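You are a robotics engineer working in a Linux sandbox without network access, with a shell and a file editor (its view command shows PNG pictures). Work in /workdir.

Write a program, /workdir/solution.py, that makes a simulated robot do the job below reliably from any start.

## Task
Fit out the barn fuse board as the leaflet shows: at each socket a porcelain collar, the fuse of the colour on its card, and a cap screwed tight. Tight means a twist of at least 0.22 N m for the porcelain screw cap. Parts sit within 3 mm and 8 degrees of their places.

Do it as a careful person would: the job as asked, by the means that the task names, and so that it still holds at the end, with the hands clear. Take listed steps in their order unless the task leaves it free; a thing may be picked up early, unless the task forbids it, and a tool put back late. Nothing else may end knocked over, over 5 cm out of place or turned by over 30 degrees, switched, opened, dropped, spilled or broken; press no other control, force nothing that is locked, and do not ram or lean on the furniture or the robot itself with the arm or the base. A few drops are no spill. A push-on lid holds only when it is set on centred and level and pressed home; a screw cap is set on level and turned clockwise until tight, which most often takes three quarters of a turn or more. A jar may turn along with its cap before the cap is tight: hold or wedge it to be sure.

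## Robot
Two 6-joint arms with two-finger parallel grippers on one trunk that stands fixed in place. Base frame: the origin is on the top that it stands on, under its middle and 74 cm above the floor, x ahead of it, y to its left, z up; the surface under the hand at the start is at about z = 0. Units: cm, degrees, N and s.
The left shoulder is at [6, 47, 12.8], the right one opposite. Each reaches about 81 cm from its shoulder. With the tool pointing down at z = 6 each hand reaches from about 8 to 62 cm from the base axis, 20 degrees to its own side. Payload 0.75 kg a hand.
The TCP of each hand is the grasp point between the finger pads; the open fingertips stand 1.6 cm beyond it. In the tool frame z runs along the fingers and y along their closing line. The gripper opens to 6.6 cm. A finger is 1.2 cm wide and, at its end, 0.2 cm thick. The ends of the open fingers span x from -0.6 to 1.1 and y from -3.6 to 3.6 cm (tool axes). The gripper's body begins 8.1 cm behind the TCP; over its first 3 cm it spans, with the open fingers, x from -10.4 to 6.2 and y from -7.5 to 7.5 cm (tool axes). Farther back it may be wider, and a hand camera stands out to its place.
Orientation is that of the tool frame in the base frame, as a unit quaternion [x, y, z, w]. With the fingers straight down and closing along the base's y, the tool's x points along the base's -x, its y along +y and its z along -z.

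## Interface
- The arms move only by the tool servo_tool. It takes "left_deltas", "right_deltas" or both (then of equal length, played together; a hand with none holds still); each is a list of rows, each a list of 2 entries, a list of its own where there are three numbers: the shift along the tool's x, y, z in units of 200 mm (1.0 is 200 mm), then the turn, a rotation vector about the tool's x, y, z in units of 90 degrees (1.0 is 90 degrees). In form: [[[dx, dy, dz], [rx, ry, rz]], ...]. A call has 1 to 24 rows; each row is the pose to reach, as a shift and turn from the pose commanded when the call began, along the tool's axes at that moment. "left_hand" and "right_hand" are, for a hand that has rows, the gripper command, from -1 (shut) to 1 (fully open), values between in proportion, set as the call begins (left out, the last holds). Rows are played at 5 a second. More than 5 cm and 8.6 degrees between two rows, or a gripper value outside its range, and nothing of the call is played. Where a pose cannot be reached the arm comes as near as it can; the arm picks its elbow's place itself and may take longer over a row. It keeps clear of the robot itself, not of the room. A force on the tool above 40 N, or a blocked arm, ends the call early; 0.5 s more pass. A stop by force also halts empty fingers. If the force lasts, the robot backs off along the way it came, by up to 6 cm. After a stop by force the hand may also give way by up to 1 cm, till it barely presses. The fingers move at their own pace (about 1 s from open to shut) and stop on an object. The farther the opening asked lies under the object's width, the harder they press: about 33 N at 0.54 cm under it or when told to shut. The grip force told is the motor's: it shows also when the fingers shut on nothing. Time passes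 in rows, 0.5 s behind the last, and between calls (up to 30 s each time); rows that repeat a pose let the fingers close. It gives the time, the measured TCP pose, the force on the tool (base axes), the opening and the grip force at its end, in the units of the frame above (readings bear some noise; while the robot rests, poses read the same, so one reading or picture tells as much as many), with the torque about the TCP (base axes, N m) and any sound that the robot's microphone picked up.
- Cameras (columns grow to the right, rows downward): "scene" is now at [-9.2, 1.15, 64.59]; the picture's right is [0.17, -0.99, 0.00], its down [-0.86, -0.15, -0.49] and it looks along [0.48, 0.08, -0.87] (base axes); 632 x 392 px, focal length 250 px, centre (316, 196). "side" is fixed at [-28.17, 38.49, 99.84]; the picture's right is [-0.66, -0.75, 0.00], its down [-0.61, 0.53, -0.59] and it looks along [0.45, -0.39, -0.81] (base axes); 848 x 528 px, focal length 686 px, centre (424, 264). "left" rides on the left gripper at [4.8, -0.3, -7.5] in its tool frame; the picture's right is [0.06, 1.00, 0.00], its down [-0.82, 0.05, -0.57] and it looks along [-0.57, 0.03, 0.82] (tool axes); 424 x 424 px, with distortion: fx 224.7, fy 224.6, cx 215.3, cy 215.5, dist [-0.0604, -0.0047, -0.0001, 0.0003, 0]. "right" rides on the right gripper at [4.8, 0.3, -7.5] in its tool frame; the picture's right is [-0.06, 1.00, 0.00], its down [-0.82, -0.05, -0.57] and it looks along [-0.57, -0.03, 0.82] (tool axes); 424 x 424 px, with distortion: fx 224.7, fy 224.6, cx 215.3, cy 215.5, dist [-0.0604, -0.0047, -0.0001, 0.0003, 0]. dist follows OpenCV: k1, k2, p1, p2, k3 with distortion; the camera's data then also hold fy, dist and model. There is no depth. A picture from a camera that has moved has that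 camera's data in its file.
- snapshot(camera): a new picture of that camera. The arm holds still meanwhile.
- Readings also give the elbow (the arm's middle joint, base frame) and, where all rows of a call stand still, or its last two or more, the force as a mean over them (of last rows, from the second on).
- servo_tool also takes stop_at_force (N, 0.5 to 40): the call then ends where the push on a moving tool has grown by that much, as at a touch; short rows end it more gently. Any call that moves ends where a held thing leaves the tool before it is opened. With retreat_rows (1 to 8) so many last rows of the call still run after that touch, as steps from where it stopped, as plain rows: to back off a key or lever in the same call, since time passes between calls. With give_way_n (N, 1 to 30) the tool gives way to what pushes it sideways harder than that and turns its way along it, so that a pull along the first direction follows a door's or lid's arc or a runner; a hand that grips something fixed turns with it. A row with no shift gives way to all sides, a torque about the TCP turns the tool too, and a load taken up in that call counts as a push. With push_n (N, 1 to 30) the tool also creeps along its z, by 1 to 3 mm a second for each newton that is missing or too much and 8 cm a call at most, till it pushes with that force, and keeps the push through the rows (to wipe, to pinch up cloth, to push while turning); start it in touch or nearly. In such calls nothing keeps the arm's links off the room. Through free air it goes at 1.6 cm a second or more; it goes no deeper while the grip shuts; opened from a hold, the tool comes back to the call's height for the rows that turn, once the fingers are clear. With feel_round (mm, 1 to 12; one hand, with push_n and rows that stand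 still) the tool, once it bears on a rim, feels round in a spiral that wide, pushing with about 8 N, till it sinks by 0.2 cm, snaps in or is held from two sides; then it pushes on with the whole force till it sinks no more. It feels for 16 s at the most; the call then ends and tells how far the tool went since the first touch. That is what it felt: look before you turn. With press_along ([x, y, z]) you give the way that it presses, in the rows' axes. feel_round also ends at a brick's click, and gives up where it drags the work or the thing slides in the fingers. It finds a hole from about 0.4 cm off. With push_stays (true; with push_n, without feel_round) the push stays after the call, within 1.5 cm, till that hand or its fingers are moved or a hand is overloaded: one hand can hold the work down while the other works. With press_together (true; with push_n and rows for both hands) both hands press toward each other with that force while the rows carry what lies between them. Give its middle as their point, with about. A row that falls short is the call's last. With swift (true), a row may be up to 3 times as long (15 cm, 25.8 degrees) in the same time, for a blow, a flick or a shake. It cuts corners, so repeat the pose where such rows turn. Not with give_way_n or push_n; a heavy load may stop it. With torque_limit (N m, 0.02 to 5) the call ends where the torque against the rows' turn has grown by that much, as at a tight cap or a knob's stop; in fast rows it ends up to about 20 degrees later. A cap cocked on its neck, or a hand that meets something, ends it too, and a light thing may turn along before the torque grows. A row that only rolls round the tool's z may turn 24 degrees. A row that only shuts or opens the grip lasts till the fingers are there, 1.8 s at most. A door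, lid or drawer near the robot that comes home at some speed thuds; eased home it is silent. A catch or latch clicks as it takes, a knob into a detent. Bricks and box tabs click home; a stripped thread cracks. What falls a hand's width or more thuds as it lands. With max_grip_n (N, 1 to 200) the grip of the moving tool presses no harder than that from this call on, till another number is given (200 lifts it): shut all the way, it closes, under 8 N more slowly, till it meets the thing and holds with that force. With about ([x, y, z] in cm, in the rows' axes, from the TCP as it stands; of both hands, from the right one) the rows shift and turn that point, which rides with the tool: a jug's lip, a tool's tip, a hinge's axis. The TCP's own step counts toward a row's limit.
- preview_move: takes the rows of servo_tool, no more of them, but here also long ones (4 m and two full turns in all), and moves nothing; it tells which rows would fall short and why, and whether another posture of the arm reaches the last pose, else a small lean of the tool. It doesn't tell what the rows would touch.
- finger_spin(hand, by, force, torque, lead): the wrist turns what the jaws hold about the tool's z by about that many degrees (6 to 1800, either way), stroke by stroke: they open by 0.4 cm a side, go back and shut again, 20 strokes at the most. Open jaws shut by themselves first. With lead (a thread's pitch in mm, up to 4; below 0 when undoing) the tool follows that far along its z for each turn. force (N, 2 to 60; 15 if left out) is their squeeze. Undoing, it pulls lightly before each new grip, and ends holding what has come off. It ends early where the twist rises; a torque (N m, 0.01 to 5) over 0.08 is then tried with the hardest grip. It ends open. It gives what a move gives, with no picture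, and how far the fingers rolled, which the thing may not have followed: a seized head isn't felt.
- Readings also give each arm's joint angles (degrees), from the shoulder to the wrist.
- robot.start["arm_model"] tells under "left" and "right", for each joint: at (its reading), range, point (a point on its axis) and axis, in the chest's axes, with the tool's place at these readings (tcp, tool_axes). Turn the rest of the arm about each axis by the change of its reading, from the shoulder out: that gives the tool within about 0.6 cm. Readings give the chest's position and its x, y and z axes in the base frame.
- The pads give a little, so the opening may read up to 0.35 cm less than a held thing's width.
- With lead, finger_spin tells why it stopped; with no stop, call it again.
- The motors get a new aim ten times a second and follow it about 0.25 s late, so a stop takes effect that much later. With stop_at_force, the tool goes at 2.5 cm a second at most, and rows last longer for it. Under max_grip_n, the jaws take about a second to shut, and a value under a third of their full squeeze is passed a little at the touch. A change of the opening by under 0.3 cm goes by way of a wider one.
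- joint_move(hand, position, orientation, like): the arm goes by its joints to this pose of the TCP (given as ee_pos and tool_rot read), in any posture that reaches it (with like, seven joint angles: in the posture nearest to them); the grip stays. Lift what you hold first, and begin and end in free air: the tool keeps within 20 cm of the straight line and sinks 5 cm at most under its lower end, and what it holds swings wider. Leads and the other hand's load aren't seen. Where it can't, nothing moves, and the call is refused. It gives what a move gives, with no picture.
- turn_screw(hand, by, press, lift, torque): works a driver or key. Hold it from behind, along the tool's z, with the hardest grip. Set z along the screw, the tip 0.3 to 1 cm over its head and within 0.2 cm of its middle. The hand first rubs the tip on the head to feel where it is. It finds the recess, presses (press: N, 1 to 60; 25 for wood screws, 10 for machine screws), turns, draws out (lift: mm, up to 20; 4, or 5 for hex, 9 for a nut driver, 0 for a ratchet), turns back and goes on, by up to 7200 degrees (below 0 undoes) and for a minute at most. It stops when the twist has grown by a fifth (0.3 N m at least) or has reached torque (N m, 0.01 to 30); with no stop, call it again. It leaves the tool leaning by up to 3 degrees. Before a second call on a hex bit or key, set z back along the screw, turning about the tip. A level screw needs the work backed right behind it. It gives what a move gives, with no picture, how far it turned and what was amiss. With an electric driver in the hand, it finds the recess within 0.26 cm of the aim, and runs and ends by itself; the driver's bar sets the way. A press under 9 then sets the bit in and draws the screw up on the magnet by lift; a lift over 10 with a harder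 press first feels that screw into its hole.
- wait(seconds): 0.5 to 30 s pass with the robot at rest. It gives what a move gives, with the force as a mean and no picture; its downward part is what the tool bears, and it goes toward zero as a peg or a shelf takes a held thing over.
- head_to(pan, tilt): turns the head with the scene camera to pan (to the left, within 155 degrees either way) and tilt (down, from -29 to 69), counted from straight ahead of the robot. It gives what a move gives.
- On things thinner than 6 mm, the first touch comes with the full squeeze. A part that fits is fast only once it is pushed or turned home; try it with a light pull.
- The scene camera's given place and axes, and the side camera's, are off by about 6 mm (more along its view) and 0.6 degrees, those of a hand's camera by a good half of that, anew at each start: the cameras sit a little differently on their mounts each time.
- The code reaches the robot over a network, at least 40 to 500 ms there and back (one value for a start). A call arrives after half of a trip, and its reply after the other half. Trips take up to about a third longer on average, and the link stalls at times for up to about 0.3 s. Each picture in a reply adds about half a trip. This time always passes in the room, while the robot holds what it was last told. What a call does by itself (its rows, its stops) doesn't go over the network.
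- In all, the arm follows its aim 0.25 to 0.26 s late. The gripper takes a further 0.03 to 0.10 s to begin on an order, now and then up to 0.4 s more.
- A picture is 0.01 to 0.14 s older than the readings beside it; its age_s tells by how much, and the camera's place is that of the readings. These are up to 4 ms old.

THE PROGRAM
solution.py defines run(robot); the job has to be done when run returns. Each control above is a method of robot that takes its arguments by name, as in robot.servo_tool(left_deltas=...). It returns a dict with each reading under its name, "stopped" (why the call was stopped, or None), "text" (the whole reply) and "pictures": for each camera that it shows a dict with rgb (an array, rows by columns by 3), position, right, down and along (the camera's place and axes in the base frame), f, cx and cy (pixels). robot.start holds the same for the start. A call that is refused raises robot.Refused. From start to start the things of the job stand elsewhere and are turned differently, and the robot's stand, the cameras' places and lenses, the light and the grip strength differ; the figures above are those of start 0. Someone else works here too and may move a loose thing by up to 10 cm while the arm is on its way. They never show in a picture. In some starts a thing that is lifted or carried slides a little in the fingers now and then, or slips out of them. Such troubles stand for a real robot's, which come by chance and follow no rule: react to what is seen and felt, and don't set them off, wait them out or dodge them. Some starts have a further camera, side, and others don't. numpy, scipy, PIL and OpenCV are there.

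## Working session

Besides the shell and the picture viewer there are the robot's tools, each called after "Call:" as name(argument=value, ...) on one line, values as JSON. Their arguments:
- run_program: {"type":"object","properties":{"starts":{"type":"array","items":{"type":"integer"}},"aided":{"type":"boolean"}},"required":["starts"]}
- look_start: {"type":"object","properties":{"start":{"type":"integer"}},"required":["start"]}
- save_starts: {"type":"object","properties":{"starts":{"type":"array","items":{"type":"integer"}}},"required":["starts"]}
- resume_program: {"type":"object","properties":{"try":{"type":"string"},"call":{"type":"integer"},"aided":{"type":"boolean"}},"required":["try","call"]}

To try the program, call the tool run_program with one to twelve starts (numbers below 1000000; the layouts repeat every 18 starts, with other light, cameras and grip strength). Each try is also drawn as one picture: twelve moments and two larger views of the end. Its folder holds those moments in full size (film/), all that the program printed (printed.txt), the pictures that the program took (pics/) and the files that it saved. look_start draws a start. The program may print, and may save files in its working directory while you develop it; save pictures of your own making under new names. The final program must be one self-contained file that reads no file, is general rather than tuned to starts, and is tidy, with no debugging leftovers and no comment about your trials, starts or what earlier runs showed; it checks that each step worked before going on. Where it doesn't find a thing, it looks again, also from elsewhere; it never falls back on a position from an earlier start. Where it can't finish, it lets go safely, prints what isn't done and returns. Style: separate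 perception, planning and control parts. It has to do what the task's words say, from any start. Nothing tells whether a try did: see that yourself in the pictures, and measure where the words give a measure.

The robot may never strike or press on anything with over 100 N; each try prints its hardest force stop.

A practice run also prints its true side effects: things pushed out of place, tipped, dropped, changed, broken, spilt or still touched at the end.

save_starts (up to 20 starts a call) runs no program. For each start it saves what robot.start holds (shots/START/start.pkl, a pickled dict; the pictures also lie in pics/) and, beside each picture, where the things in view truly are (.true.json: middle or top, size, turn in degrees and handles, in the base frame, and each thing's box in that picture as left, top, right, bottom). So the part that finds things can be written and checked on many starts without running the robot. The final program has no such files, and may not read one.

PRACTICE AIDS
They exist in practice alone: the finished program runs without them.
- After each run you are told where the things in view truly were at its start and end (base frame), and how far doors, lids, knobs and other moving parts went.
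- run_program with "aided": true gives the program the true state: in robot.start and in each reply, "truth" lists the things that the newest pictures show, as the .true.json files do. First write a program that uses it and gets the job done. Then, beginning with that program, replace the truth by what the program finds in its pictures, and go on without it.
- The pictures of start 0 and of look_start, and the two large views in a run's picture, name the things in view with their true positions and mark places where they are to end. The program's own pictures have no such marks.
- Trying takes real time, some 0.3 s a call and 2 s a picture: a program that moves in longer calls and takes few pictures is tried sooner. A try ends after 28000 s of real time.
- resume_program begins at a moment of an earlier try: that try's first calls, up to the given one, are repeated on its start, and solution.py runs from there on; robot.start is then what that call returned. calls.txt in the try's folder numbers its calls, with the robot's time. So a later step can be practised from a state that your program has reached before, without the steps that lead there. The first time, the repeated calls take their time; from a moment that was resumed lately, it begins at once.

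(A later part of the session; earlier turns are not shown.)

```bash
cd /workdir && cat src/d_calibration.py src/e_planning.py src/f_control.py
```

```text
# --------------------------------------------------------------- calibration

class Calibration:
    """Learns from the hand cameras how far each arm is off its readings, and where the board is.

    The state is the board's x, y and heading, then for each arm six joint offsets, the sag of two
    wrist joints, and the step from the tool's stated pose on its camera to the true one.
    """

    ARM_DOUBT = np.r_[np.array([2, 1.5, 1.5, 4, 2, 4, 0.4, 0.4]) * DEG, [0.4] * 3, [0.3 * DEG] * 3]
    ARM_GUESS = np.r_[np.zeros(6), -0.35 * DEG, -0.25 * DEG, np.zeros(6)]
    UNMODELLED = doubt_of(0.05, 0.2 * DEG)

    def __init__(self, mounts):
        self.mounts = mounts
        self.guess = np.r_[np.zeros(3), self.ARM_GUESS, self.ARM_GUESS]
        self.doubt = np.r_[2.0, 2.0, 3 * DEG, self.ARM_DOUBT, self.ARM_DOUBT]
        self.state = self.guess.copy()
        self.sightings = []

    def expect_board(self, board):
        self.guess[:3] = self.state[:3] = *board[:2, 3], np.arctan2(board[1, 0], board[0, 0])

    def indices(self, side):
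        return 3 + len(self.ARM_GUESS) * SIDES.index(side) + np.arange(len(self.ARM_GUESS))

    def arm_state(self, side, state):
        return (self.state if state is None else state)[self.indices(side)]

    def board(self, state=None):
        x, y, heading = (self.state if state is None else state)[:3]
        return pose((x, y, 0), rot_z(heading))

    def offsets(self, side, q, state=None):
        own, links = self.arm_state(side, state), chain(side, q)
        lever = links.axes[3:5] @ np.cross(UP, links.tool[:3, 2])
        return own[:6] + np.r_[0, 0, 0, own[6:8] * lever, 0]

    def tool(self, side, q, state=None):
        return chain(side, q + self.offsets(side, q, state)).tool

    def joints(self, side, tool):
        """The readings at which the tool truly has this pose, or None if it is out of reach."""
        q = joints_for(side, tool)
        if q is None:
            return None
        q = q - self.offsets(side, q)
        return q if np.all(q > JOINT_LOW) and np.all(q < JOINT_HIGH) else None

    def mount(self, side, state=None):
        stated = self.mounts[side]
        return inverse(nudged(pose(), self.arm_state(side, state)[8:], stated[:3, 3])) @ stated

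    def camera(self, side, q, state=None):
        return self.tool(side, q, state) @ self.mount(side, state)

    def saw_fingers(self, side, fit):
        step = step_between(pose(), fit.place, self.mounts[side][:3, 3])
        noise = np.linalg.inv(fit.information + np.eye(6)) + doubt_of(0.03, 0.3 * DEG)
        self.add(side, lambda state: self.arm_state(side, state)[8:] - step, noise)

    def saw_board(self, side, q, view, fit, pivot):
        seen = inverse(view.place) @ fit.place
        in_board = carry(inverse(fit.place), pivot)

        def miss(state):
            board = self.board(state)
            return step_between(board, self.camera(side, q, state) @ seen, carry(board, in_board))

        self.add(side, miss, np.linalg.inv(fit.information + np.eye(6)) + self.UNMODELLED)

    def add(self, side, miss, noise):
        self.sightings.append({"miss": miss, "weight": np.linalg.inv(noise), "columns": np.r_[:3, self.indices(side)]})
        early = len(self.sightings) <= 30
        for _ in range(2):
            for sighting in self.sightings if early else self.sightings[-1:]:
                self.linearise(sighting)
            self.solve()

    def linearise(self, sighting):
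        value = sighting["miss"](self.state)
        slope = np.zeros((len(value), len(self.state)))
        for column in sighting["columns"]:
            slope[:, column] = (sighting["miss"](self.state + 1e-5 * np.eye(len(self.state))[column]) - value) * 1e5
        sighting.update(slope=slope, constant=value - slope @ self.state)

    def solve(self):
        for robust in (False, True, True):
            information, pull = np.diag(self.doubt ** -2.0), self.guess * self.doubt ** -2.0
            for sighting in self.sightings:
                slope, constant, weight = sighting["slope"], sighting["constant"], sighting["weight"]
                if robust:
                    miss = constant + slope @ self.state
                    weight = weight / (1 + miss @ weight @ miss / 25)
                information += slope.T @ weight @ slope
                pull -= slope.T @ weight @ constant
            self.state = np.linalg.solve(information, pull)


# ------------------------------------------------------------------ planning

TIP = 1.6                                                   # fingertips beyond the TCP
TIP_HEIGHT = {"collar": 0.2, "fuse": 3.4, "cap": 1.85}      # how far down a part the fingertips reach
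GRIP_TOP = {"collar": 1.1, "fuse": 4.6, "cap": 3.5}
OPENING = {"collar": 6.6, "fuse": 4.4, "cap": 5.5}          # on the way to a part
PITCHES = np.array([0, 12, 22, 30, 37]) * DEG
HEADINGS = np.arange(-11, 13) * 15 * DEG
LEANS = [pose(turn=rot_y(lean * DEG)) for lean in (0, 1.5, -1.5, 3, -3, 4.5, -4.5)]    # of a part on its way in

Stance = namedtuple("Stance", "cost side tool")
Screwing = namedtuple("Screwing", "side axis first last")


def grip_on(kind, pitch):
    """The tool's pose in the frame of the part that it holds."""
    half = (GRIP_TOP[kind] - TIP_HEIGHT[kind]) / 2
    turn = pointing_down(0, pitch)
    pad = np.array([0.0 if kind == "cap" else 0.2, 0, TIP - half])
    height = TIP_HEIGHT[kind] + half * np.cos(pitch) + 0.6 * abs(np.sin(pitch))
    return pose(UP * height - turn @ pad, turn)


def hover_rise(kind):
    """How far above its grip the hand looks at a part."""
    return HEIGHT[kind] - TIP_HEIGHT[kind] + 1.8


class Planner:
    def __init__(self, bench, calibration):
        self.bench, self.calibration = bench, calibration

    def clearance(self, side, path, opening, solids, held=None):
        """For each row of joint readings, the smallest gap between the arm and the solids or the bench."""
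        balls = hand_balls(opening)
        if held is not None:
            balls = np.vstack([balls, part_balls(held)])
        above_bench = np.r_[balls[:, 2] < 0, np.ones(3, bool)] if held is None else True
        centres = []
        for q in path:
            links = chain(side, q + self.calibration.offsets(side, q))
            forearm = links.wrist + np.outer((0.25, 0.5, 0.75), links.elbow - links.wrist)
            centres.append(np.vstack([carry(links.tool, balls[:, :3]), forearm]))
        centres, radii = np.array(centres), np.r_[balls[:, 3], 4, 4, 4]
        gaps = np.minimum(distance_to(solids, centres), np.where(above_bench, centres[..., 2], 1e3))
        return (gaps - radii).min(1)

    def stances(self, side, tools, rise, opening, solids, facing=None):
        """Those of the tool poses that the arm can come down to from rise above, cheapest first."""
        found = []
        for tool in tools:
            path = [self.calibration.joints(side, shifted(tool, UP * z)) for z in (0, rise / 2, rise)]
            if all(q is not None for q in path) and np.abs(path[0] - path[-1]).max() < 45 * DEG:
                found.append((tool, path))
        if not found:
            return []
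        gaps = self.clearance(side, [q for _, path in found for q in path], opening, solids).reshape(-1, 3).min(1)
        stances = []
        for (tool, path), gap in zip(found, gaps):
            q = path[-1] / DEG
            cost = 2 * max(0, 1.8 - gap) ** 2 + 0.2 * max(0, 38 - q[2]) + 0.05 * max(0, 30 - q[4])
            cost += (q[3] / 70) ** 2 + (q[5] / 130) ** 4 + 0.05 * max(0, q[2] - 145)
            if facing is not None:
                cost += 0.6 * (angle_between(tool[:3, 1], facing) / (60 * DEG)) ** 2
            if gap > 0.25:
                stances.append(Stance(cost, side, tool))
        return sorted(stances, key=lambda stance: stance.cost)

    def pick_stances(self, side, part, pitch):
        tools = [pose(part.place[:3, 3], rot_z(heading)) @ grip_on(part.kind, pitch) for heading in HEADINGS]
        return self.stances(side, tools, hover_rise(part.kind), OPENING[part.kind], self.bench.solids(but_part=part))

    def socket_stances(self, side, kind, grip, socket):
        seat = self.bench.socket(socket, SEAT[kind] + 0.2)
        tools = [seat @ pose(turn=rot_z(heading)) @ grip for heading in HEADINGS]
        rise = max(RIM[kind] - SEAT[kind] + 1.0, hover_rise(kind) - 1.0)
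        return self.stances(side, tools, rise, 2 * RADIUS[kind] + 1.2, self.bench.solids(but_socket=socket),
                            self.bench.board[:3, 1])

    def spot_stances(self, side, part, grip, spot):
        tools = [pose((*spot, 0), rot_z(heading)) @ grip for heading in HEADINGS]
        return self.stances(side, tools, hover_rise(part.kind), OPENING[part.kind], self.bench.solids(but_part=part))

    def best_pick(self, part, onward):
        """The cheapest way to pick the part for which onward(side, grip) gives a stance to put it down in."""
        best = None
        for pitch in PITCHES:
            base = (pitch / (16 * DEG)) ** 2
            for side in SIDES:
                if best is None or base < best.cost:
                    picks = self.pick_stances(side, part, pitch)
                    places = onward(side, grip_on(part.kind, pitch)) if picks else []
                    if places and (best is None or base + picks[0].cost + places[0].cost < best.cost):
                        best = Stance(base + picks[0].cost + places[0].cost, side, picks[0].tool)
        return best

    def pick_for_socket(self, part, socket):
        return self.best_pick(part, lambda side, grip: self.socket_stances(side, part.kind, grip, socket))

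    def pick_for_spot(self, part, spot):
        return self.best_pick(part, lambda side, grip: self.spot_stances(side, part, grip, spot))

    def facing(self, side, held, socket):
        """The upright orientation in which the held part is best brought to the socket, or None."""
        for lean in LEANS:
            for stance in self.socket_stances(side, held.kind, lean @ inverse(held.place), socket):
                return stance.tool @ held.place @ inverse(lean)
        return None

    def tool_for(self, side, held, place):
        """The tool's pose that puts the held part at the place, leaning it if the arm falls short."""
        tools = [place @ lean @ inverse(held.place) for lean in LEANS]
        return next((tool for tool in tools if self.calibration.joints(side, tool) is not None), tools[0])

    def screwing(self, socket):
        """The arm, its tool's axis on the cap, and the wrist angles between which it has room to turn."""
        cap, solids = self.bench.socket(socket, SEAT["cap"]), self.bench.solids(but_socket=socket)
        sides = sorted(SIDES, key=lambda side: np.linalg.norm(cap[:2, 3] - SHOULDER[side][:2]))
        for lean, side in itertools.product(np.arange(0, 8, 1.5) * DEG, sides):
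            x, y, _ = cap[:3, 3] - SHOULDER[side]
            tool = pose(carry(cap, grip_on("cap", 0)[:3, 3]), pointing_down(np.arctan2(y, x), lean))
            path = [self.calibration.joints(side, shifted(tool, UP * z)) for z in (-1.2, 0, hover_rise("cap"))]
            if all(q is not None for q in path):
                rolls = span(165 * DEG, 15 * DEG)
                gaps = self.clearance(side, [np.r_[path[0][:5], roll] for roll in rolls], OPENING["cap"], solids)
                runs = [list(run) for clear, run in itertools.groupby(zip(rolls, gaps > 0.2), lambda x: x[1]) if clear]
                longest = max(runs, key=len, default=[])
                if len(longest) > 4:
                    return Screwing(side, tool[:3, 2], longest[0][0], longest[-1][0])
        raise Setback("neither hand can turn the cap")

    def on_cap(self, plan, cap, rise):
        """Joint readings with the wrist's axis through the cap, at the start of a stroke."""
        turn = turn_onto(-UP, plan.axis) @ pointing_down()
        tool = pose(cap.middle + UP * (grip_on("cap", 0)[2, 3] - HEIGHT["cap"] / 2 + rise), turn)
        q = joints_for(plan.side, tool)
        if q is None:
            raise Setback(f"the {plan.side} arm cannot reach the cap")
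        return np.r_[(q - self.calibration.offsets(plan.side, q))[:5], plan.first]

    def free_spots(self, part, cost):
        """Spots on the bench with room for the part and the fingers, cheapest first and well apart."""
        spots = grid(np.arange(6, 56, 1.5), span(40, 1.5))
        room = distance_to(self.bench.solids(but_part=part), np.c_[spots, np.ones(len(spots))])
        costs = np.where(room > RADIUS[part.kind] + 1.8, cost(spots) + 2 * np.maximum(0, 7 - room), np.inf)
        while np.isfinite(costs.min()):
            spot = spots[costs.argmin()]
            costs[np.linalg.norm(spots - spot, axis=1) < 4] = np.inf
            yield spot

    def relay(self, part, socket):
        """A pick and a spot on the bench from which the part can be taken on to the socket."""
        def stretch(spots):
            return np.max([np.linalg.norm(spots - SHOULDER[side][:2], axis=1) for side in SIDES], 0)

        best, standing = None, part.place
        for spot in itertools.islice(self.free_spots(part, stretch), 4):
            first = self.pick_for_spot(part, spot)
            part.place = pose((*spot, 0))
            second = first and self.pick_for_socket(part, socket)
            part.place = standing
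            if second and (best is None or first.cost + second.cost < best[0].cost):
                best = first._replace(cost=first.cost + second.cost), spot
        return best

    def drawn_in(self, side, tool):
        """Joint readings for the pose, drawn in towards the shoulder as far as that needs, or None."""
        inward = unit((SHOULDER[side] - tool[:3, 3]) * (1, 1, 0))
        tries = (self.calibration.joints(side, shifted(tool, inward * draw)) for draw in range(12))
        return next((q for q in tries if q is not None), None)

    def raised(self, side, q, height):
        tool = self.calibration.tool(side, q)
        high = self.drawn_in(side, shifted(tool, UP * (height - tool[2, 3]))) if height > tool[2, 3] else None
        return q if high is None else high

    def route(self, side, start, goal, opening, held=None):
        """Joint waypoints from start to goal over all that is in the way."""
        solids = self.bench.solids()
        end_gaps = self.clearance(side, [start, goal], opening, solids, held)
        ends = np.array([self.calibration.tool(side, q)[:3, 3] for q in (start, goal)])
        far = np.linalg.norm(ends[0, :2] - ends[1, :2]) > 4
        lowest = (HEIGHT["fuse"] + (6.5 if held else 3.5)) * far
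        heights = [lowest] + [max(lowest, *ends[:, 2]) + rise for rise in (0, 2, 4, 7, 11, 16)]
        best = None
        for fold, height in itertools.product((0, 15 * DEG, 35 * DEG), heights):
            way = [start, self.raised(side, start, height), self.raised(side, goal, height), goal]
            if fold:
                way.insert(2, (way[1] + way[2]) / 2 + np.array([0, -1, 0.8, 0, 0.2, 0]) * fold)
            path = spaced_out(side, way, 1.0, 5 * DEG)
            tools = np.array([chain(side, q).tool[:3, 3] for q in path])
            wanted = np.min([gap + 0.35 * np.linalg.norm(tools - end, axis=1) - 0.3
                             for gap, end in zip(end_gaps, tools[[0, -1]])] + [np.full(len(path), 2.2)], 0)
            spare = (self.clearance(side, path, opening, solids, held) - wanted).min()
            if spare > 0:
                return way[1:]
            if best is None or spare > best[0]:
                best = spare, way[1:]
        if best[0] < -1.2:
            raise Setback("no clear way for the arm")
        return best[1]


def part_balls(part):
    """Balls that cover a part's rims."""
    angles = np.arange(8) * np.pi / 4
    rims = [arc(UP * z, RADIUS[part.kind] - 0.4, angles, UP).points for z in (0.4, HEIGHT[part.kind] - 0.4)]
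    return np.c_[carry(part.place, np.concatenate(rims)), np.full(16, 0.45)]


def spaced_out(side, waypoints, stride, turn):
    """Joint rows along the waypoints, from the first on, at most stride and turn apart."""
    rows = [waypoints[0]]
    for start, end in zip(waypoints, waypoints[1:]):
        if start is end:
            continue
        fractions = np.linspace(0, 1, 7)
        tools = [chain(side, start + (end - start) * fraction).tool for fraction in fractions]
        steps = np.array([step_between(a, b, a[:3, 3]) for a, b in zip(tools, tools[1:])])
        effort = max(np.linalg.norm(steps[:, :3], axis=1).max() * 6 / stride,
                     np.linalg.norm(steps[:, 3:], axis=1).max() * 6 / turn, np.abs(end - start).max() / (1.5 * turn))
        count = max(1, int(np.ceil(effort)))
        rows += [start + (end - start) * k / count for k in range(1, count + 1)]
    return rows


# ------------------------------------------------------------------- control

def read_joints(reply, side):
    """Joint angles that agree best with all the rounded readings of a reply."""
    told = np.delete(reply[f"{side}_joint angles"], 2) * DEG * JOINT_SIGNS[side]
    tool = pose(reply[f"{side}_ee_pos"], Rotation.from_quat(reply[f"{side}_tool_rot"]).as_matrix())
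    links = chain(side, told)
    slope = np.vstack([np.cross(links.axes, links.tool[:3, 3] - links.pivots).T, links.axes.T, np.eye(6)])
    miss = np.r_[step_between(links.tool, tool, links.tool[:3, 3]), np.zeros(6)]
    noise = np.r_[[0.01] * 3, [6e-4] * 9]
    return told + np.linalg.lstsq(slope / noise[:, None], miss / noise, rcond=None)[0]


def stated_mount(start, side):
    return inverse(chain(side, read_joints(start, side)).tool) @ camera_pose(start["pictures"][side])


class Arm:
    """Moves one arm by its joints, leading each by the amount that its weight and friction hold it back."""

    def __init__(self, robot, side, calibration):
        self.robot, self.side, self.calibration = robot, side, calibration
        self.take(robot.start)
        self.sent = self.q.copy()
        self.sent_is_known = False
        self.rising = np.zeros(6, bool)
        self.learned_lead = np.zeros((2, 6))
        self.held = None

    def take(self, reply):
        self.reply = reply
        self.q = read_joints(reply, self.side)
        self.opening = reply[f"{self.side}_opening"]

    @property
    def tool(self):
        return self.calibration.tool(self.side, self.q)

    def command_for(self, q):
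        load, way = joint_loads(self.side, q), np.where(self.rising, 1, -1)
        lead = (way * (0.15 + 0.75 * np.abs(load)) - 1.2 * load) * DEG
        return q + lead + np.where(self.rising, self.learned_lead[1], self.learned_lead[0])

    def anchor(self):
        """Rows count from the last command, which a stop leaves unknown; in free air this sets it anew."""
        if not self.sent_is_known:
            command = self.q - 1.2 * DEG * joint_loads(self.side, self.q)
            tool = chain(self.side, command).tool
            like = np.insert(command / DEG * JOINT_SIGNS[self.side], 2, 0)
            with contextlib.suppress(self.robot.Refused):
                self.take(self.robot.joint_move(hand=self.side, position=tool[:3, 3].tolist(), like=like.tolist(),
                                                orientation=Rotation.from_matrix(tool[:3, :3]).as_quat().tolist()))
                self.sent, self.sent_is_known = command, not self.reply["stopped"]

    def rows(self, commands):
        back = inverse(chain(self.side, self.sent).tool)
        steps = [back @ chain(self.side, q).tool for q in commands]
        return [[(step[:3, 3] / 20).tolist(), (rot_vector(step[:3, :3]) / (90 * DEG)).tolist()] for step in steps]

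    def play(self, rows, last, **options):
        """Play rows that end at the joint command last; tells whether they ran to their end."""
        self.take(self.robot.servo_tool(**{f"{self.side}_deltas": rows}, **options))
        ran = not self.reply["stopped"] and "out of reach" not in self.reply["text"]
        if ran and last is not None:
            self.sent = last
        else:
            self.sent, self.sent_is_known = self.q.copy(), False
        return ran

    def send(self, commands, **options):
        chunks = [commands[first:first + 24] for first in range(0, len(commands), 24)]
        return all(self.play(self.rows(chunk), chunk[-1], **options) for chunk in chunks)

    def fingers(self, opening):
        return {f"{self.side}_hand": float(np.clip(2 * opening / FULL_OPENING - 1, -1, 1))}

    def follow(self, waypoints, stride=2.5, learn=True, **options):
        rows = spaced_out(self.side, [self.q.copy()] + list(waypoints), stride, 5.5 * DEG)[1:]
        if len(rows) > 2:
            rows.insert(-1, 0.25 * rows[-2] + 0.75 * rows[-1])
        commands, turned_at = [], self.q
        for q in rows + rows[-1:]:
            moved = np.abs(q - turned_at) > 0.04 * DEG
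            self.rising = np.where(moved, q > turned_at, self.rising)
            turned_at = np.where(moved, q, turned_at)
            commands.append(self.command_for(q))
        if not self.send(commands, **options):
            raise Setback(f"the {self.side} arm was stopped: {self.reply['stopped'] or 'out of reach'}")
        if learn:
            short = np.clip(rows[-1] - self.q, -0.5 * DEG, 0.5 * DEG)
            lead = self.learned_lead + short * np.where([~self.rising, self.rising], 0.6, 0.3)
            middle, half = np.clip(lead.mean(0), -DEG, DEG), np.clip((lead[1] - lead[0]) / 2, -0.1 * DEG, 0.2 * DEG)
            self.learned_lead = middle + np.outer((-1, 1), half)

    def glide(self, tool, stride=1.0, **options):
        """Move the tool along a straight line."""
        start = self.tool
        step = step_between(start, tool, start[:3, 3])
        count = int(np.linalg.norm(step[:3]) / stride) + 1
        waypoints = [self.calibration.joints(self.side, nudged(start, step * k / count, start[:3, 3]))
                     for k in range(1, count + 1)]
        if waypoints[-1] is None:
            raise Setback(f"the {self.side} arm cannot reach there")
        self.follow([q for q in waypoints if q is not None], 1.5 * stride, **options)

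    def settle(self, tool, point, across, along, tries=5):
        """Bring a point that rides with the tool to its place, within across sideways and along in height."""
        for attempt in range(tries + 1):
            miss = step_between(self.tool, tool, carry(self.tool, point))
            if np.linalg.norm(miss[:2]) < across and abs(miss[2]) < along and np.linalg.norm(miss[3:]) < 1.2 * DEG:
                return True
            if attempt < tries:
                self.glide(tool, 0.6)
        return False

    def roll(self, angle, step, pitch=0.0, **options):
        """Turn the wrist alone, advancing by pitch for each full turn; tells whether nothing stopped it."""
        turns = np.linspace(0, angle, min(24, int(abs(angle) / step) + 1) + 1)[1:]
        rows = [[[0, 0, float(turn * pitch / (2 * np.pi) / 20)], [0, 0, float(turn / (90 * DEG))]] for turn in turns]
        goal = chain(self.side, self.sent).tool @ pose(UP * angle * pitch / (2 * np.pi), rot_z(angle))
        return self.play(rows, joints_for(self.side, goal), **options)

    @property
    def twist(self):
        """The torque with which the wrist turns clockwise, seen from behind the tool."""
        return -float(np.dot(self.reply[f"{self.side}_ft_torque"], self.tool[:3, 2]))

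    def holds(self, kind):
        return abs(self.opening - 2 * RADIUS[kind] + 0.1) < 0.4

    def grip(self, opening):
        """Set the fingers' opening, or shut them, and give them time to get there."""
        self.send([self.sent] * (4 + int(abs(opening - self.opening) * 0.6)), **self.fingers(opening))

    def picture(self):
        """A picture of the hand's camera; the arm's readings are brought up to its moment."""
        picture = self.robot.snapshot(camera=self.side)["pictures"][self.side]
        q = joints_for(self.side, camera_pose(picture) @ inverse(self.calibration.mounts[self.side]))
        if q is not None and np.abs(q - self.q).max() < 3 * DEG:
            self.q = q
        return picture

    def view(self, picture=None):
        picture = picture or self.picture()
        view = View(picture, self.calibration.camera(self.side, self.q))
        mask_hand(view, self.tool, self.opening)
        return view
```

```bash
cd /workdir && cat src/g_job.py
```

```text
# ------------------------------------------------------------------- the job

HEAD_POSES = ((0, 63), (18, 58), (-18, 58), (0, 69), (0, 50))
# Views of the board for calibration: place along it, heading (both towards the arm's own side), pitch, range.
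CALIBRATION_VIEWS = ((5, 0, 0, 23), (3, -35, 25, 19), (9, 30, 0, 16), (-3, -55, 28, 18), (8, 0, -14, 17),
                     (6, -70, 6, 16), (0, -20, 15, 15))
# Places (x, and y towards the arm's own side) over which a hand's camera looks for parts.
LOOKOUTS = ((45, 38), (46, 14), (26, 6), (14, 22))
TIGHT_TWIST = 0.42      # N m at the motor: the 0.22 N m that is asked, the wrist's friction and a margin
TRIES = 5
HELD_BIAS = {"collar": (-0.11, 0, -0.04)}      # from where a held part is seen to where it is, in the tool frame
# Where a part is aimed at the first go and after each miss: ahead of the socket's axis, and to its side.
DITHER = ((0, 0), (0, 0), (-0.13, 0), (0.13, 0), (0, 0.13), (0, -0.13), (-0.25, 0), (0.25, 0))


class Job:
    def __init__(self, robot):
        self.robot = robot
        self.calibration = Calibration({side: stated_mount(robot.start, side) for side in SIDES})
        self.arms = {side: Arm(robot, side, self.calibration) for side in SIDES}
        self.bench = self.planner = None
        self.busy = None
        self.upset = False
        self.misses = []

    # Moving about

    def rest_joints(self, side):
        return joints_for(side, pose((27, SHOULDER[side][1], 22), pointing_down()))

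    def travel(self, arm, q, opening=None):
        if q is None:
            raise Setback(f"the {arm.side} arm cannot reach there")
        if self.busy not in (None, arm):
            self.park()
        self.busy = arm
        arm.anchor()
        way = self.planner.route(arm.side, arm.q, q, max(arm.opening, opening or 0), arm.held)
        arm.follow(way, **(arm.fingers(opening) if opening else {}))

    def travel_to(self, arm, tool, opening=None):
        self.travel(arm, self.calibration.joints(arm.side, tool), opening)

    def park(self):
        if self.busy:
            self.travel(self.busy, self.rest_joints(self.busy.side))
            self.busy = None

    def lift(self, arm, rise):
        arm.follow([self.planner.raised(arm.side, arm.q, arm.tool[2, 3] + rise * k / 3) for k in (1, 2, 3)], 1.5, arm.sent_is_known)

    # Looking

    def scene_view(self, head):
        self.robot.head_to(pan=head[0], tilt=head[1])
        picture = self.robot.snapshot(camera="scene")["pictures"]["scene"]
        return View(picture, camera_pose(picture))

    def prepare(self):
        """Find the board and calibrate both arms on it."""
        for arm in self.arms.values():
            rest = chain(arm.side, self.rest_joints(arm.side)).tool
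            arm.anchor()
            arm.glide(shifted(rest, UP * max(0, arm.tool[2, 3] - rest[2, 3])), 2.0, **arm.fingers(FULL_OPENING))
        for head in HEAD_POSES:
            view = self.scene_view(head)
            if found := find_board(view):
                break
        else:
            raise Setback("the fuse board was not found")
        board, colours = found
        self.bench = Bench(board, colours, find_leaflet(view, board), find_block(view, board))
        self.planner = Planner(self.bench, self.calibration)
        self.calibration.expect_board(board)
        for arm in self.arms.values():
            self.calibrate(arm)
        self.bench.leaflet, self.bench.block = (None if place is None else self.bench.board @ inverse(board) @ place
                                                for place in (self.bench.leaflet, self.bench.block))

    def calibrate(self, arm):
        own, seen = np.sign(SHOULDER[arm.side][1]), 0
        for along, heading, pitch, distance in CALIBRATION_VIEWS:
            turn = pointing_down(own * heading * DEG, pitch * DEG)
            sight = turn @ rot_y(-17 * DEG) @ UP
            eye = carry(self.bench.board, (-2.5, own * along, 3)) - sight * (distance if seen else 23)
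            tool = pose(eye - turn @ self.calibration.mounts[arm.side][:3, 3], turn)
            q = self.planner.drawn_in(arm.side, tool)
            if q is None or self.planner.clearance(arm.side, [q], arm.opening, self.bench.solids())[0] < 2.5:
                continue
            self.travel(arm, q)
            picture = arm.picture()
            fingers = finger_fit(picture, self.calibration.mounts[arm.side], arm.opening)
            if fingers.support > 0.55:
                self.calibration.saw_fingers(arm.side, fingers)
            seen += self.see_board(arm, arm.view(picture), search=3.5 if seen < 4 else 1.5) is not None
        if seen < 3:
            raise Setback(f"the {arm.side} hand's camera did not find the board")

    def see_board(self, arm, view, search=0.0):
        """The board's pose as this view has it, or None if too little of it shows."""
        bench, expected = self.bench, self.bench.board
        pivot = carry(expected, np.clip(carry(inverse(expected), arm.tool[:3, 3]), (-4, -12, 0), (0, 12, NECK_TOP)))

        def edges_for(eye):
            return board_edges(eye, bench.colours, bench.bare())

        start = expected
        if search:
            edges = board_edges(carry(inverse(expected), view.eye), bench.colours, bench.bare(), 1.0)
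            steps = grid(span(search, 0.3), span(search, 0.3), [0], [0], [0], span(8 * DEG, 2.5 * DEG))
            places = np.array([nudged(expected, step, pivot) for step in steps])
            start = places[sweep(view, edges, places, 3.0).argmax()]
        fit = fit_edges(view, edges_for, start, pivot, doubt_of(1.0, 3 * DEG) if search else doubt_of(0.3, DEG),
                        solids=bench.solids(), reaches=(10, 7, 4, 3, 2, 2) if search else (5, 3, 2, 2))
        if fit.support < 0.5 or fit.count < 45:
            return None
        self.calibration.saw_board(arm.side, arm.q, view, fit, pivot)
        seen = inverse(view.place) @ fit.place
        view.place, bench.board = self.calibration.camera(arm.side, arm.q), self.calibration.board()
        prior = np.linalg.inv(doubt_of(0.1, 0.3 * DEG))
        step = np.linalg.solve(fit.information + prior,
                               fit.information @ step_between(bench.board, view.place @ seen, pivot))
        return nudged(bench.board, step, pivot)

    def overviews(self):
        """Wide views of the bench: from the head, and then from the hands."""
        self.park()
        for index in range(len(HEAD_POSES)):
            view = self.scene_view(HEAD_POSES[(len(self.misses) + index) % len(HEAD_POSES)])
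            align_on_board(view, self.bench)
            yield view
        for arm, (x, y) in itertools.product(self.arms.values(), LOOKOUTS):
            shoulder = SHOULDER[arm.side]
            spot = np.array([x, y * np.sign(shoulder[1]), 21])
            q = self.planner.drawn_in(arm.side, pose(spot, pointing_down(np.arctan2(*(spot - shoulder)[1::-1]), 15 * DEG)))
            if q is not None and self.planner.clearance(arm.side, [q], FULL_OPENING, self.bench.solids())[0] > 3:
                self.travel(arm, q, FULL_OPENING)
                yield arm.view()

    def survey(self):
        """List the loose parts; what a hand has looked for in vain counts for less."""
        found = []
        for view in self.overviews():
            for sureness, part in find_loose_parts(view, self.bench):
                misses = sum(miss.sort == part.sort and np.linalg.norm(miss.middle - part.middle) < 2.5
                             for miss in self.misses)
                found.append((sureness * 0.6 ** misses, part))
            self.bench.loose, complete = surest_parts(found, self.bench.wanted())
            if complete:
                return

    def see_standing(self, view, part, reach):
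        """Bring a standing part's place up to date, within reach of where it was thought to be."""
        spots = part.place[:2, 3] + grid(*[span(reach, 0.18)] * 2)
        solids = self.bench.solids(but_part=part)
        spots = spots[distance_to(solids, np.c_[spots, np.full(len(spots), 0.5)]) > 0]
        for _, fit in standing_parts(view, part.kind, part.colour, spots, solids, 2.0, 3):
            if fit.support > 0.55 and fit.count > 25 and (not part.colour or fuse_colour(view, fit.place) == part.colour):
                part.place = fit.place
                return
        self.misses.append(part)
        raise Setback(f"the {part} is not where it stood")

    def see_held(self, arm, view, solids=()):
        """Measure where the held part sits in the fingers."""
        held, tool = arm.held, arm.tool
        doubt = doubt_of((0.4, 0.08, 0.4), np.array([1.5, 8, 1.5]) * DEG, tool[:3, :3])
        slides = grid(span(1.0, 0.2), [0], span(1.4, 0.2), [0], span(30 * DEG, 5 * DEG), [0])
        place = fit_part(view, held.moved(tool), carry(tool, UP), doubt,
                         slides @ np.kron(np.eye(2), tool[:3, :3].T), solids)
        if place is None or not arm.holds(held.kind):
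            raise Setback(f"the {held} is not seen in the fingers")
        held.place = shifted(inverse(tool) @ place, HELD_BIAS.get(held.kind, 0))

    def views_of(self, arm, point):
        """Views of a point: from where the hand is, and then from other sides."""
        yield arm.view()
        tools = [pose(point + UP * 5.5, pointing_down(heading, pitch)) for heading in HEADINGS for pitch in PITCHES[:3]]
        used = [arm.tool]
        for stance in self.planner.stances(arm.side, tools, 0.5, arm.opening, self.bench.solids()):
            if len(used) < 3 and all(angle_between(stance.tool[:3, 1], tool[:3, 1]) > 40 * DEG for tool in used):
                used.append(stance.tool)
                self.travel_to(arm, stance.tool)
                yield arm.view()

    def see_fitted(self, view, part, socket):
        """Whether the part is seen on the socket; if so, its place is brought up to date."""
        heights = np.linspace(CAP_HOME, SEAT["cap"], 5) if part.kind == "cap" else [SEAT[part.kind]]
        place = fit_on_socket(view, part, self.bench.socket(socket), heights, self.bench.solids(but_part=part))
        if place is not None:
            part.place = place
        return place is not None

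    def confirm_fitted(self, arm, part, socket):
        top = carry(self.bench.socket(socket), UP * (SEAT[part.kind] + HEIGHT[part.kind]))
        if not any(self.see_fitted(view, part, socket) for view in self.views_of(arm, top)):
            raise Setback(f"the {part} is not seen on its seat")

    def aim(self, arm, socket):
        """Look at the held part and the board; gives the socket's pose."""
        view = arm.view()
        self.see_held(arm, view, self.bench.fixed_solids())
        mask_part(view, arm.held.moved(arm.tool))
        board = self.see_board(arm, view)
        return (self.bench.board if board is None else board) @ pose((0, SOCKET_Y[socket], 0))

    # Handling

    def pick(self, part, choose):
        """Take hold of a part and lift it; choose gives the stance for the part as it stands."""
        kind = part.kind
        for _ in range(3):
            stance, planned = choose(), part.place
            if stance is None:
                raise Setback(f"no hand can take the {part} where it is")
            arm, grip = self.arms[stance.side], inverse(pose(planned[:3, 3])) @ stance.tool
            self.travel_to(arm, shifted(stance.tool, UP * hover_rise(kind)), OPENING[kind])
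            self.see_standing(arm.view(), part, 3.5)
            if np.linalg.norm((part.place - planned)[:2, 3]) < 1.0:
                break
        else:
            raise Setback(f"the {part} does not stay in one place")
        goal = pose(part.place[:3, 3]) @ grip
        arm.settle(shifted(goal, UP * (hover_rise(kind) - 1.2)), UP, 0.2, 0.3, 2)
        arm.settle(shifted(goal, UP * 0.3), UP, 0.2, 0.3, 1)
        self.see_standing(arm.view(), part, 0.9)
        arm.settle(pose(part.place[:3, 3]) @ grip, UP, 0.12, 0.12, 4)
        arm.grip(0)
        if not arm.holds(kind):
            raise Setback(f"the fingers did not close on the {part}")
        self.bench.loose.remove(part)
        arm.held = Part(kind, spun_like(inverse(arm.tool) @ part.place, inverse(grip_on(kind, 0))), part.colour)
        arm.held.place[1, 3] = 0
        self.lift(arm, hover_rise(kind))
        self.see_held(arm, arm.view())
        return arm

    def let_go(self, arm):
        """Ease the push, open the fingers and lift them clear; gives the part where it was left."""
        arm.glide(shifted(arm.tool, UP * 0.03), learn=False)
        part, arm.held = arm.held.moved(arm.tool), None
        arm.grip(2 * RADIUS[part.kind] + 1.2)
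        self.lift(arm, hover_rise(part.kind) - 0.8)
        return part

    def put_down(self, arm, spots):
        """Stand the held part on the first of the spots that the hand can get to."""
        held = arm.held
        stances = next(filter(None, (self.planner.spot_stances(arm.side, held, inverse(held.place), spot)
                                     for spot in spots)), None)
        if stances is None:
            raise Setback(f"there is no place to put the {held} down")
        spot = stances[0].tool @ held.place
        self.travel_to(arm, shifted(stances[0].tool, UP * hover_rise(held.kind)))
        self.see_held(arm, arm.view())
        for height in (0.6, 0.12):
            arm.settle(self.planner.tool_for(arm.side, held, shifted(spot, UP * height)), held.place[:3, 3], 0.4, 0.1, 4)
        part = self.let_go(arm)
        self.bench.loose.append(part)
        self.see_standing(arm.view(), part, 1.5)
        return part

    def press_in(self, arm, axis, height, beyond):
        """Lower the held part's foot along the axis, aiming beyond the height; tells whether it got down there."""
        def tool_at(offset):
            return self.planner.tool_for(arm.side, arm.held, shifted(axis, offset))

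        def foot():
            return (arm.tool @ arm.held.place)[2, 3] - axis[2, 3]

        arm.glide(tool_at(UP * (height - beyond)), 0.25, learn=False)
        if foot() > height + 0.25:
            ring = arc(UP * max(height - beyond, foot() - 0.5), 0.3, np.arange(9) * np.pi / 4, UP).points
            way = [self.calibration.joints(arm.side, tool_at(offset)) for offset in (*ring, ring.mean(0))]
            arm.follow([q for q in way if q is not None] or [arm.q], 0.2, learn=False)
            if foot() < ring[0, 2] + 0.25:
                arm.glide(tool_at(UP * (height - beyond)), 0.25, learn=False)
        return foot() < height + 0.25

    def insert(self, arm, socket):
        """Set the held part on its seat, let go of it and check that it is there."""
        held, kind = arm.held, arm.held.kind
        facing = self.planner.facing(arm.side, held, socket)
        if facing is None:
            raise Setback(f"the {held} cannot be set on its socket as it is held")

        def over(axis, rise):
            return self.planner.tool_for(arm.side, held, shifted(axis, UP * (RIM[kind] + rise)))

        def aimed(offset):
            return spun_like(self.aim(arm, socket), facing) @ pose((*offset, 0))

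        self.travel_to(arm, over(spun_like(self.bench.socket(socket), facing), 1.4))
        for offset in DITHER:
            for rise, across in ((0.55, 0.12), (0.35, 0.07)):
                axis = aimed(offset)
                arm.settle(over(axis, rise), held.place[:3, 3], across, 0.2, 4)
            if self.press_in(arm, axis, RIM[kind] - 0.7, 0.0) and self.press_in(arm, axis, SEAT[kind], 0.45):
                self.see_fitted(arm.view(), held.moved(arm.tool), socket)
                break
            self.lift(arm, RIM[kind] + 0.8 - (arm.tool @ held.place)[2, 3])
        else:
            raise Setback(f"the {held} does not go onto its socket")
        part = self.let_go(arm)
        self.confirm_fitted(arm, part, socket)
        self.bench.fitted[socket][kind] = part

    def fit(self, kind, socket):
        """Bring a part to its socket, by way of a spot on the bench if no hand can do it in one go."""
        parts = [part for part in self.bench.loose if part.sort == self.bench.sort_for(kind, socket)]
        if not parts:
            raise Setback(f"no {kind} for this socket was found")
        stances = [self.planner.pick_for_socket(part, socket) for part in parts]
        cost, part = min(((stance.cost if stance else np.inf, part) for stance, part in zip(stances, parts)),
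                         key=lambda entry: entry[0])
        relay = self.planner.relay(part, socket) if cost > 7 else None
        if relay and relay[0].cost + 3 < cost:
            spot = relay[1]
            arm = self.pick(part, lambda: self.planner.pick_for_spot(part, spot))
            part = self.put_down(arm, [spot])
        self.insert(self.pick(part, lambda: self.planner.pick_for_socket(part, socket)), socket)

    def tighten(self, socket):
        """Screw a cap down stroke by stroke, until it takes the twist and is seen to be home."""
        plan, cap = self.planner.screwing(socket), self.bench.fitted[socket]["cap"]
        arm, opening = self.arms[plan.side], 2 * RADIUS["cap"] + 1.5
        self.travel(arm, self.planner.on_cap(plan, cap, hover_rise("cap") - 0.5), opening)
        arm.settle(self.calibration.tool(arm.side, self.planner.on_cap(plan, cap, 2.2)), UP, 0.25, 0.3, 3)
        for _ in range(3 + int(5 * 2 * np.pi / (plan.last - plan.first))):
            seen = self.see_fitted(arm.view(), cap, socket)
            to_go = cap.place[2, 3] - CAP_HOME
            arm.settle(self.calibration.tool(arm.side, self.planner.on_cap(plan, cap, 0)), UP, 0.1, 0.2, 4)
            arm.grip(0)
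            if not arm.holds("cap"):
                raise Setback("the fingers did not close on the cap")
            if cap.place[2, 3] > SEAT["cap"] - 0.2:
                arm.glide(shifted(arm.tool, UP * -0.3), learn=False)
            tight = self.turn_cap(arm, plan.last, seen * (to_go - 0.2) / THREAD_PITCH * 2 * np.pi)
            arm.grip(opening)
            if tight:
                self.lift(arm, hover_rise("cap") - 0.8)
                self.confirm_fitted(arm, cap, socket)
                if cap.place[2, 3] > CAP_HOME + 0.4:
                    raise Setback("the cap jams before it is home")
                self.bench.tight.add(socket)
                return
            arm.roll(plan.first - arm.q[5], 20 * DEG)
        raise Setback("the cap does not get tight")

    def turn_cap(self, arm, last, free):
        """Turn the gripped cap until the wrist is at the angle last, or the cap is tight; tells whether it is.

        The thread is known to run on for the angle free; beyond that the cap is turned slowly.
        """
        brisk_until = min(last - 6 * DEG, arm.q[5] + free)
        while last - arm.q[5] > 10 * DEG:
            step, until = (6 * DEG, brisk_until) if brisk_until - arm.q[5] > 10 * DEG else (2 * DEG, last - 6 * DEG)
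            ran = arm.roll(min(24 * step, until - arm.q[5]), step, THREAD_PITCH, torque_limit=0.2)
            if (not ran or arm.twist > 0.2) and self.takes_twist(arm):
                return True
        return False

    def takes_twist(self, arm):
        """Turn on by single degrees; tells whether the twist builds up before the cap gives way."""
        began = arm.q[5]
        for _ in range(16):
            if arm.twist > TIGHT_TWIST:
                return True
            if arm.q[5] > began + 8 * DEG:
                return False
            arm.send([arm.sent + np.r_[np.zeros(5), DEG]] * 3)
        raise Setback("the wrist does not turn")

    # Going through the job

    def recover(self):
        """Get the hand empty and clear of things after a setback, and look over the bench again."""
        arm = self.busy
        if arm:
            arm.grip(0 if arm.held else min(FULL_OPENING, arm.opening + 1.2))
            if arm.held and not arm.holds(arm.held.kind):
                arm.held = None
            self.lift(arm, max(1.0, 13 - arm.tool[2, 3]))
            if arm.held:
                here = arm.tool[:2, 3]
                spots = self.planner.free_spots(arm.held, lambda spots: np.linalg.norm(spots - here, axis=1))
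                self.put_down(arm, itertools.islice(spots, 25))
        self.survey()

    def attempt(self, step, *arguments):
        for _ in range(TRIES):
            try:
                if self.upset:
                    self.recover()
                self.upset = False
                step(*arguments)
                return
            except Setback as setback:
                print(f"Setback: {setback}.")
                self.upset = True

    def work(self):
        bench = self.bench
        for index, kind in enumerate(KINDS):
            self.survey()
            supply = np.mean([part.place[1, 3] for part in bench.loose if part.kind == kind] or [0])
            for socket in sorted(SOCKETS, key=lambda socket: -abs(bench.socket(socket)[1, 3] - supply)):
                if len(bench.fitted[socket]) == index:
                    self.attempt(self.fit, kind, socket)
                if "cap" in bench.fitted[socket]:
                    self.attempt(self.tighten, socket)

    def undone(self):
        if self.bench is None:
            return ["the whole board"]
        lacking = [f"the {kind} at the {self.bench.colours[socket]} card"
                   for socket in SOCKETS for kind in KINDS if kind not in self.bench.fitted[socket]]
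        return lacking + [f"tightening at the {self.bench.colours[socket]} card"
                          for socket in SOCKETS if socket not in self.bench.tight]


def run(robot):
    job = Job(robot)
    try:
        job.prepare()
        job.work()
        job.park()
    except (Setback, robot.Refused) as trouble:
        print(f"Given up: {trouble}.")
    undone = job.undone()
    print("Not done: " + "; ".join(undone) if undone else "All four sockets are fitted out and their caps are tight.")
```

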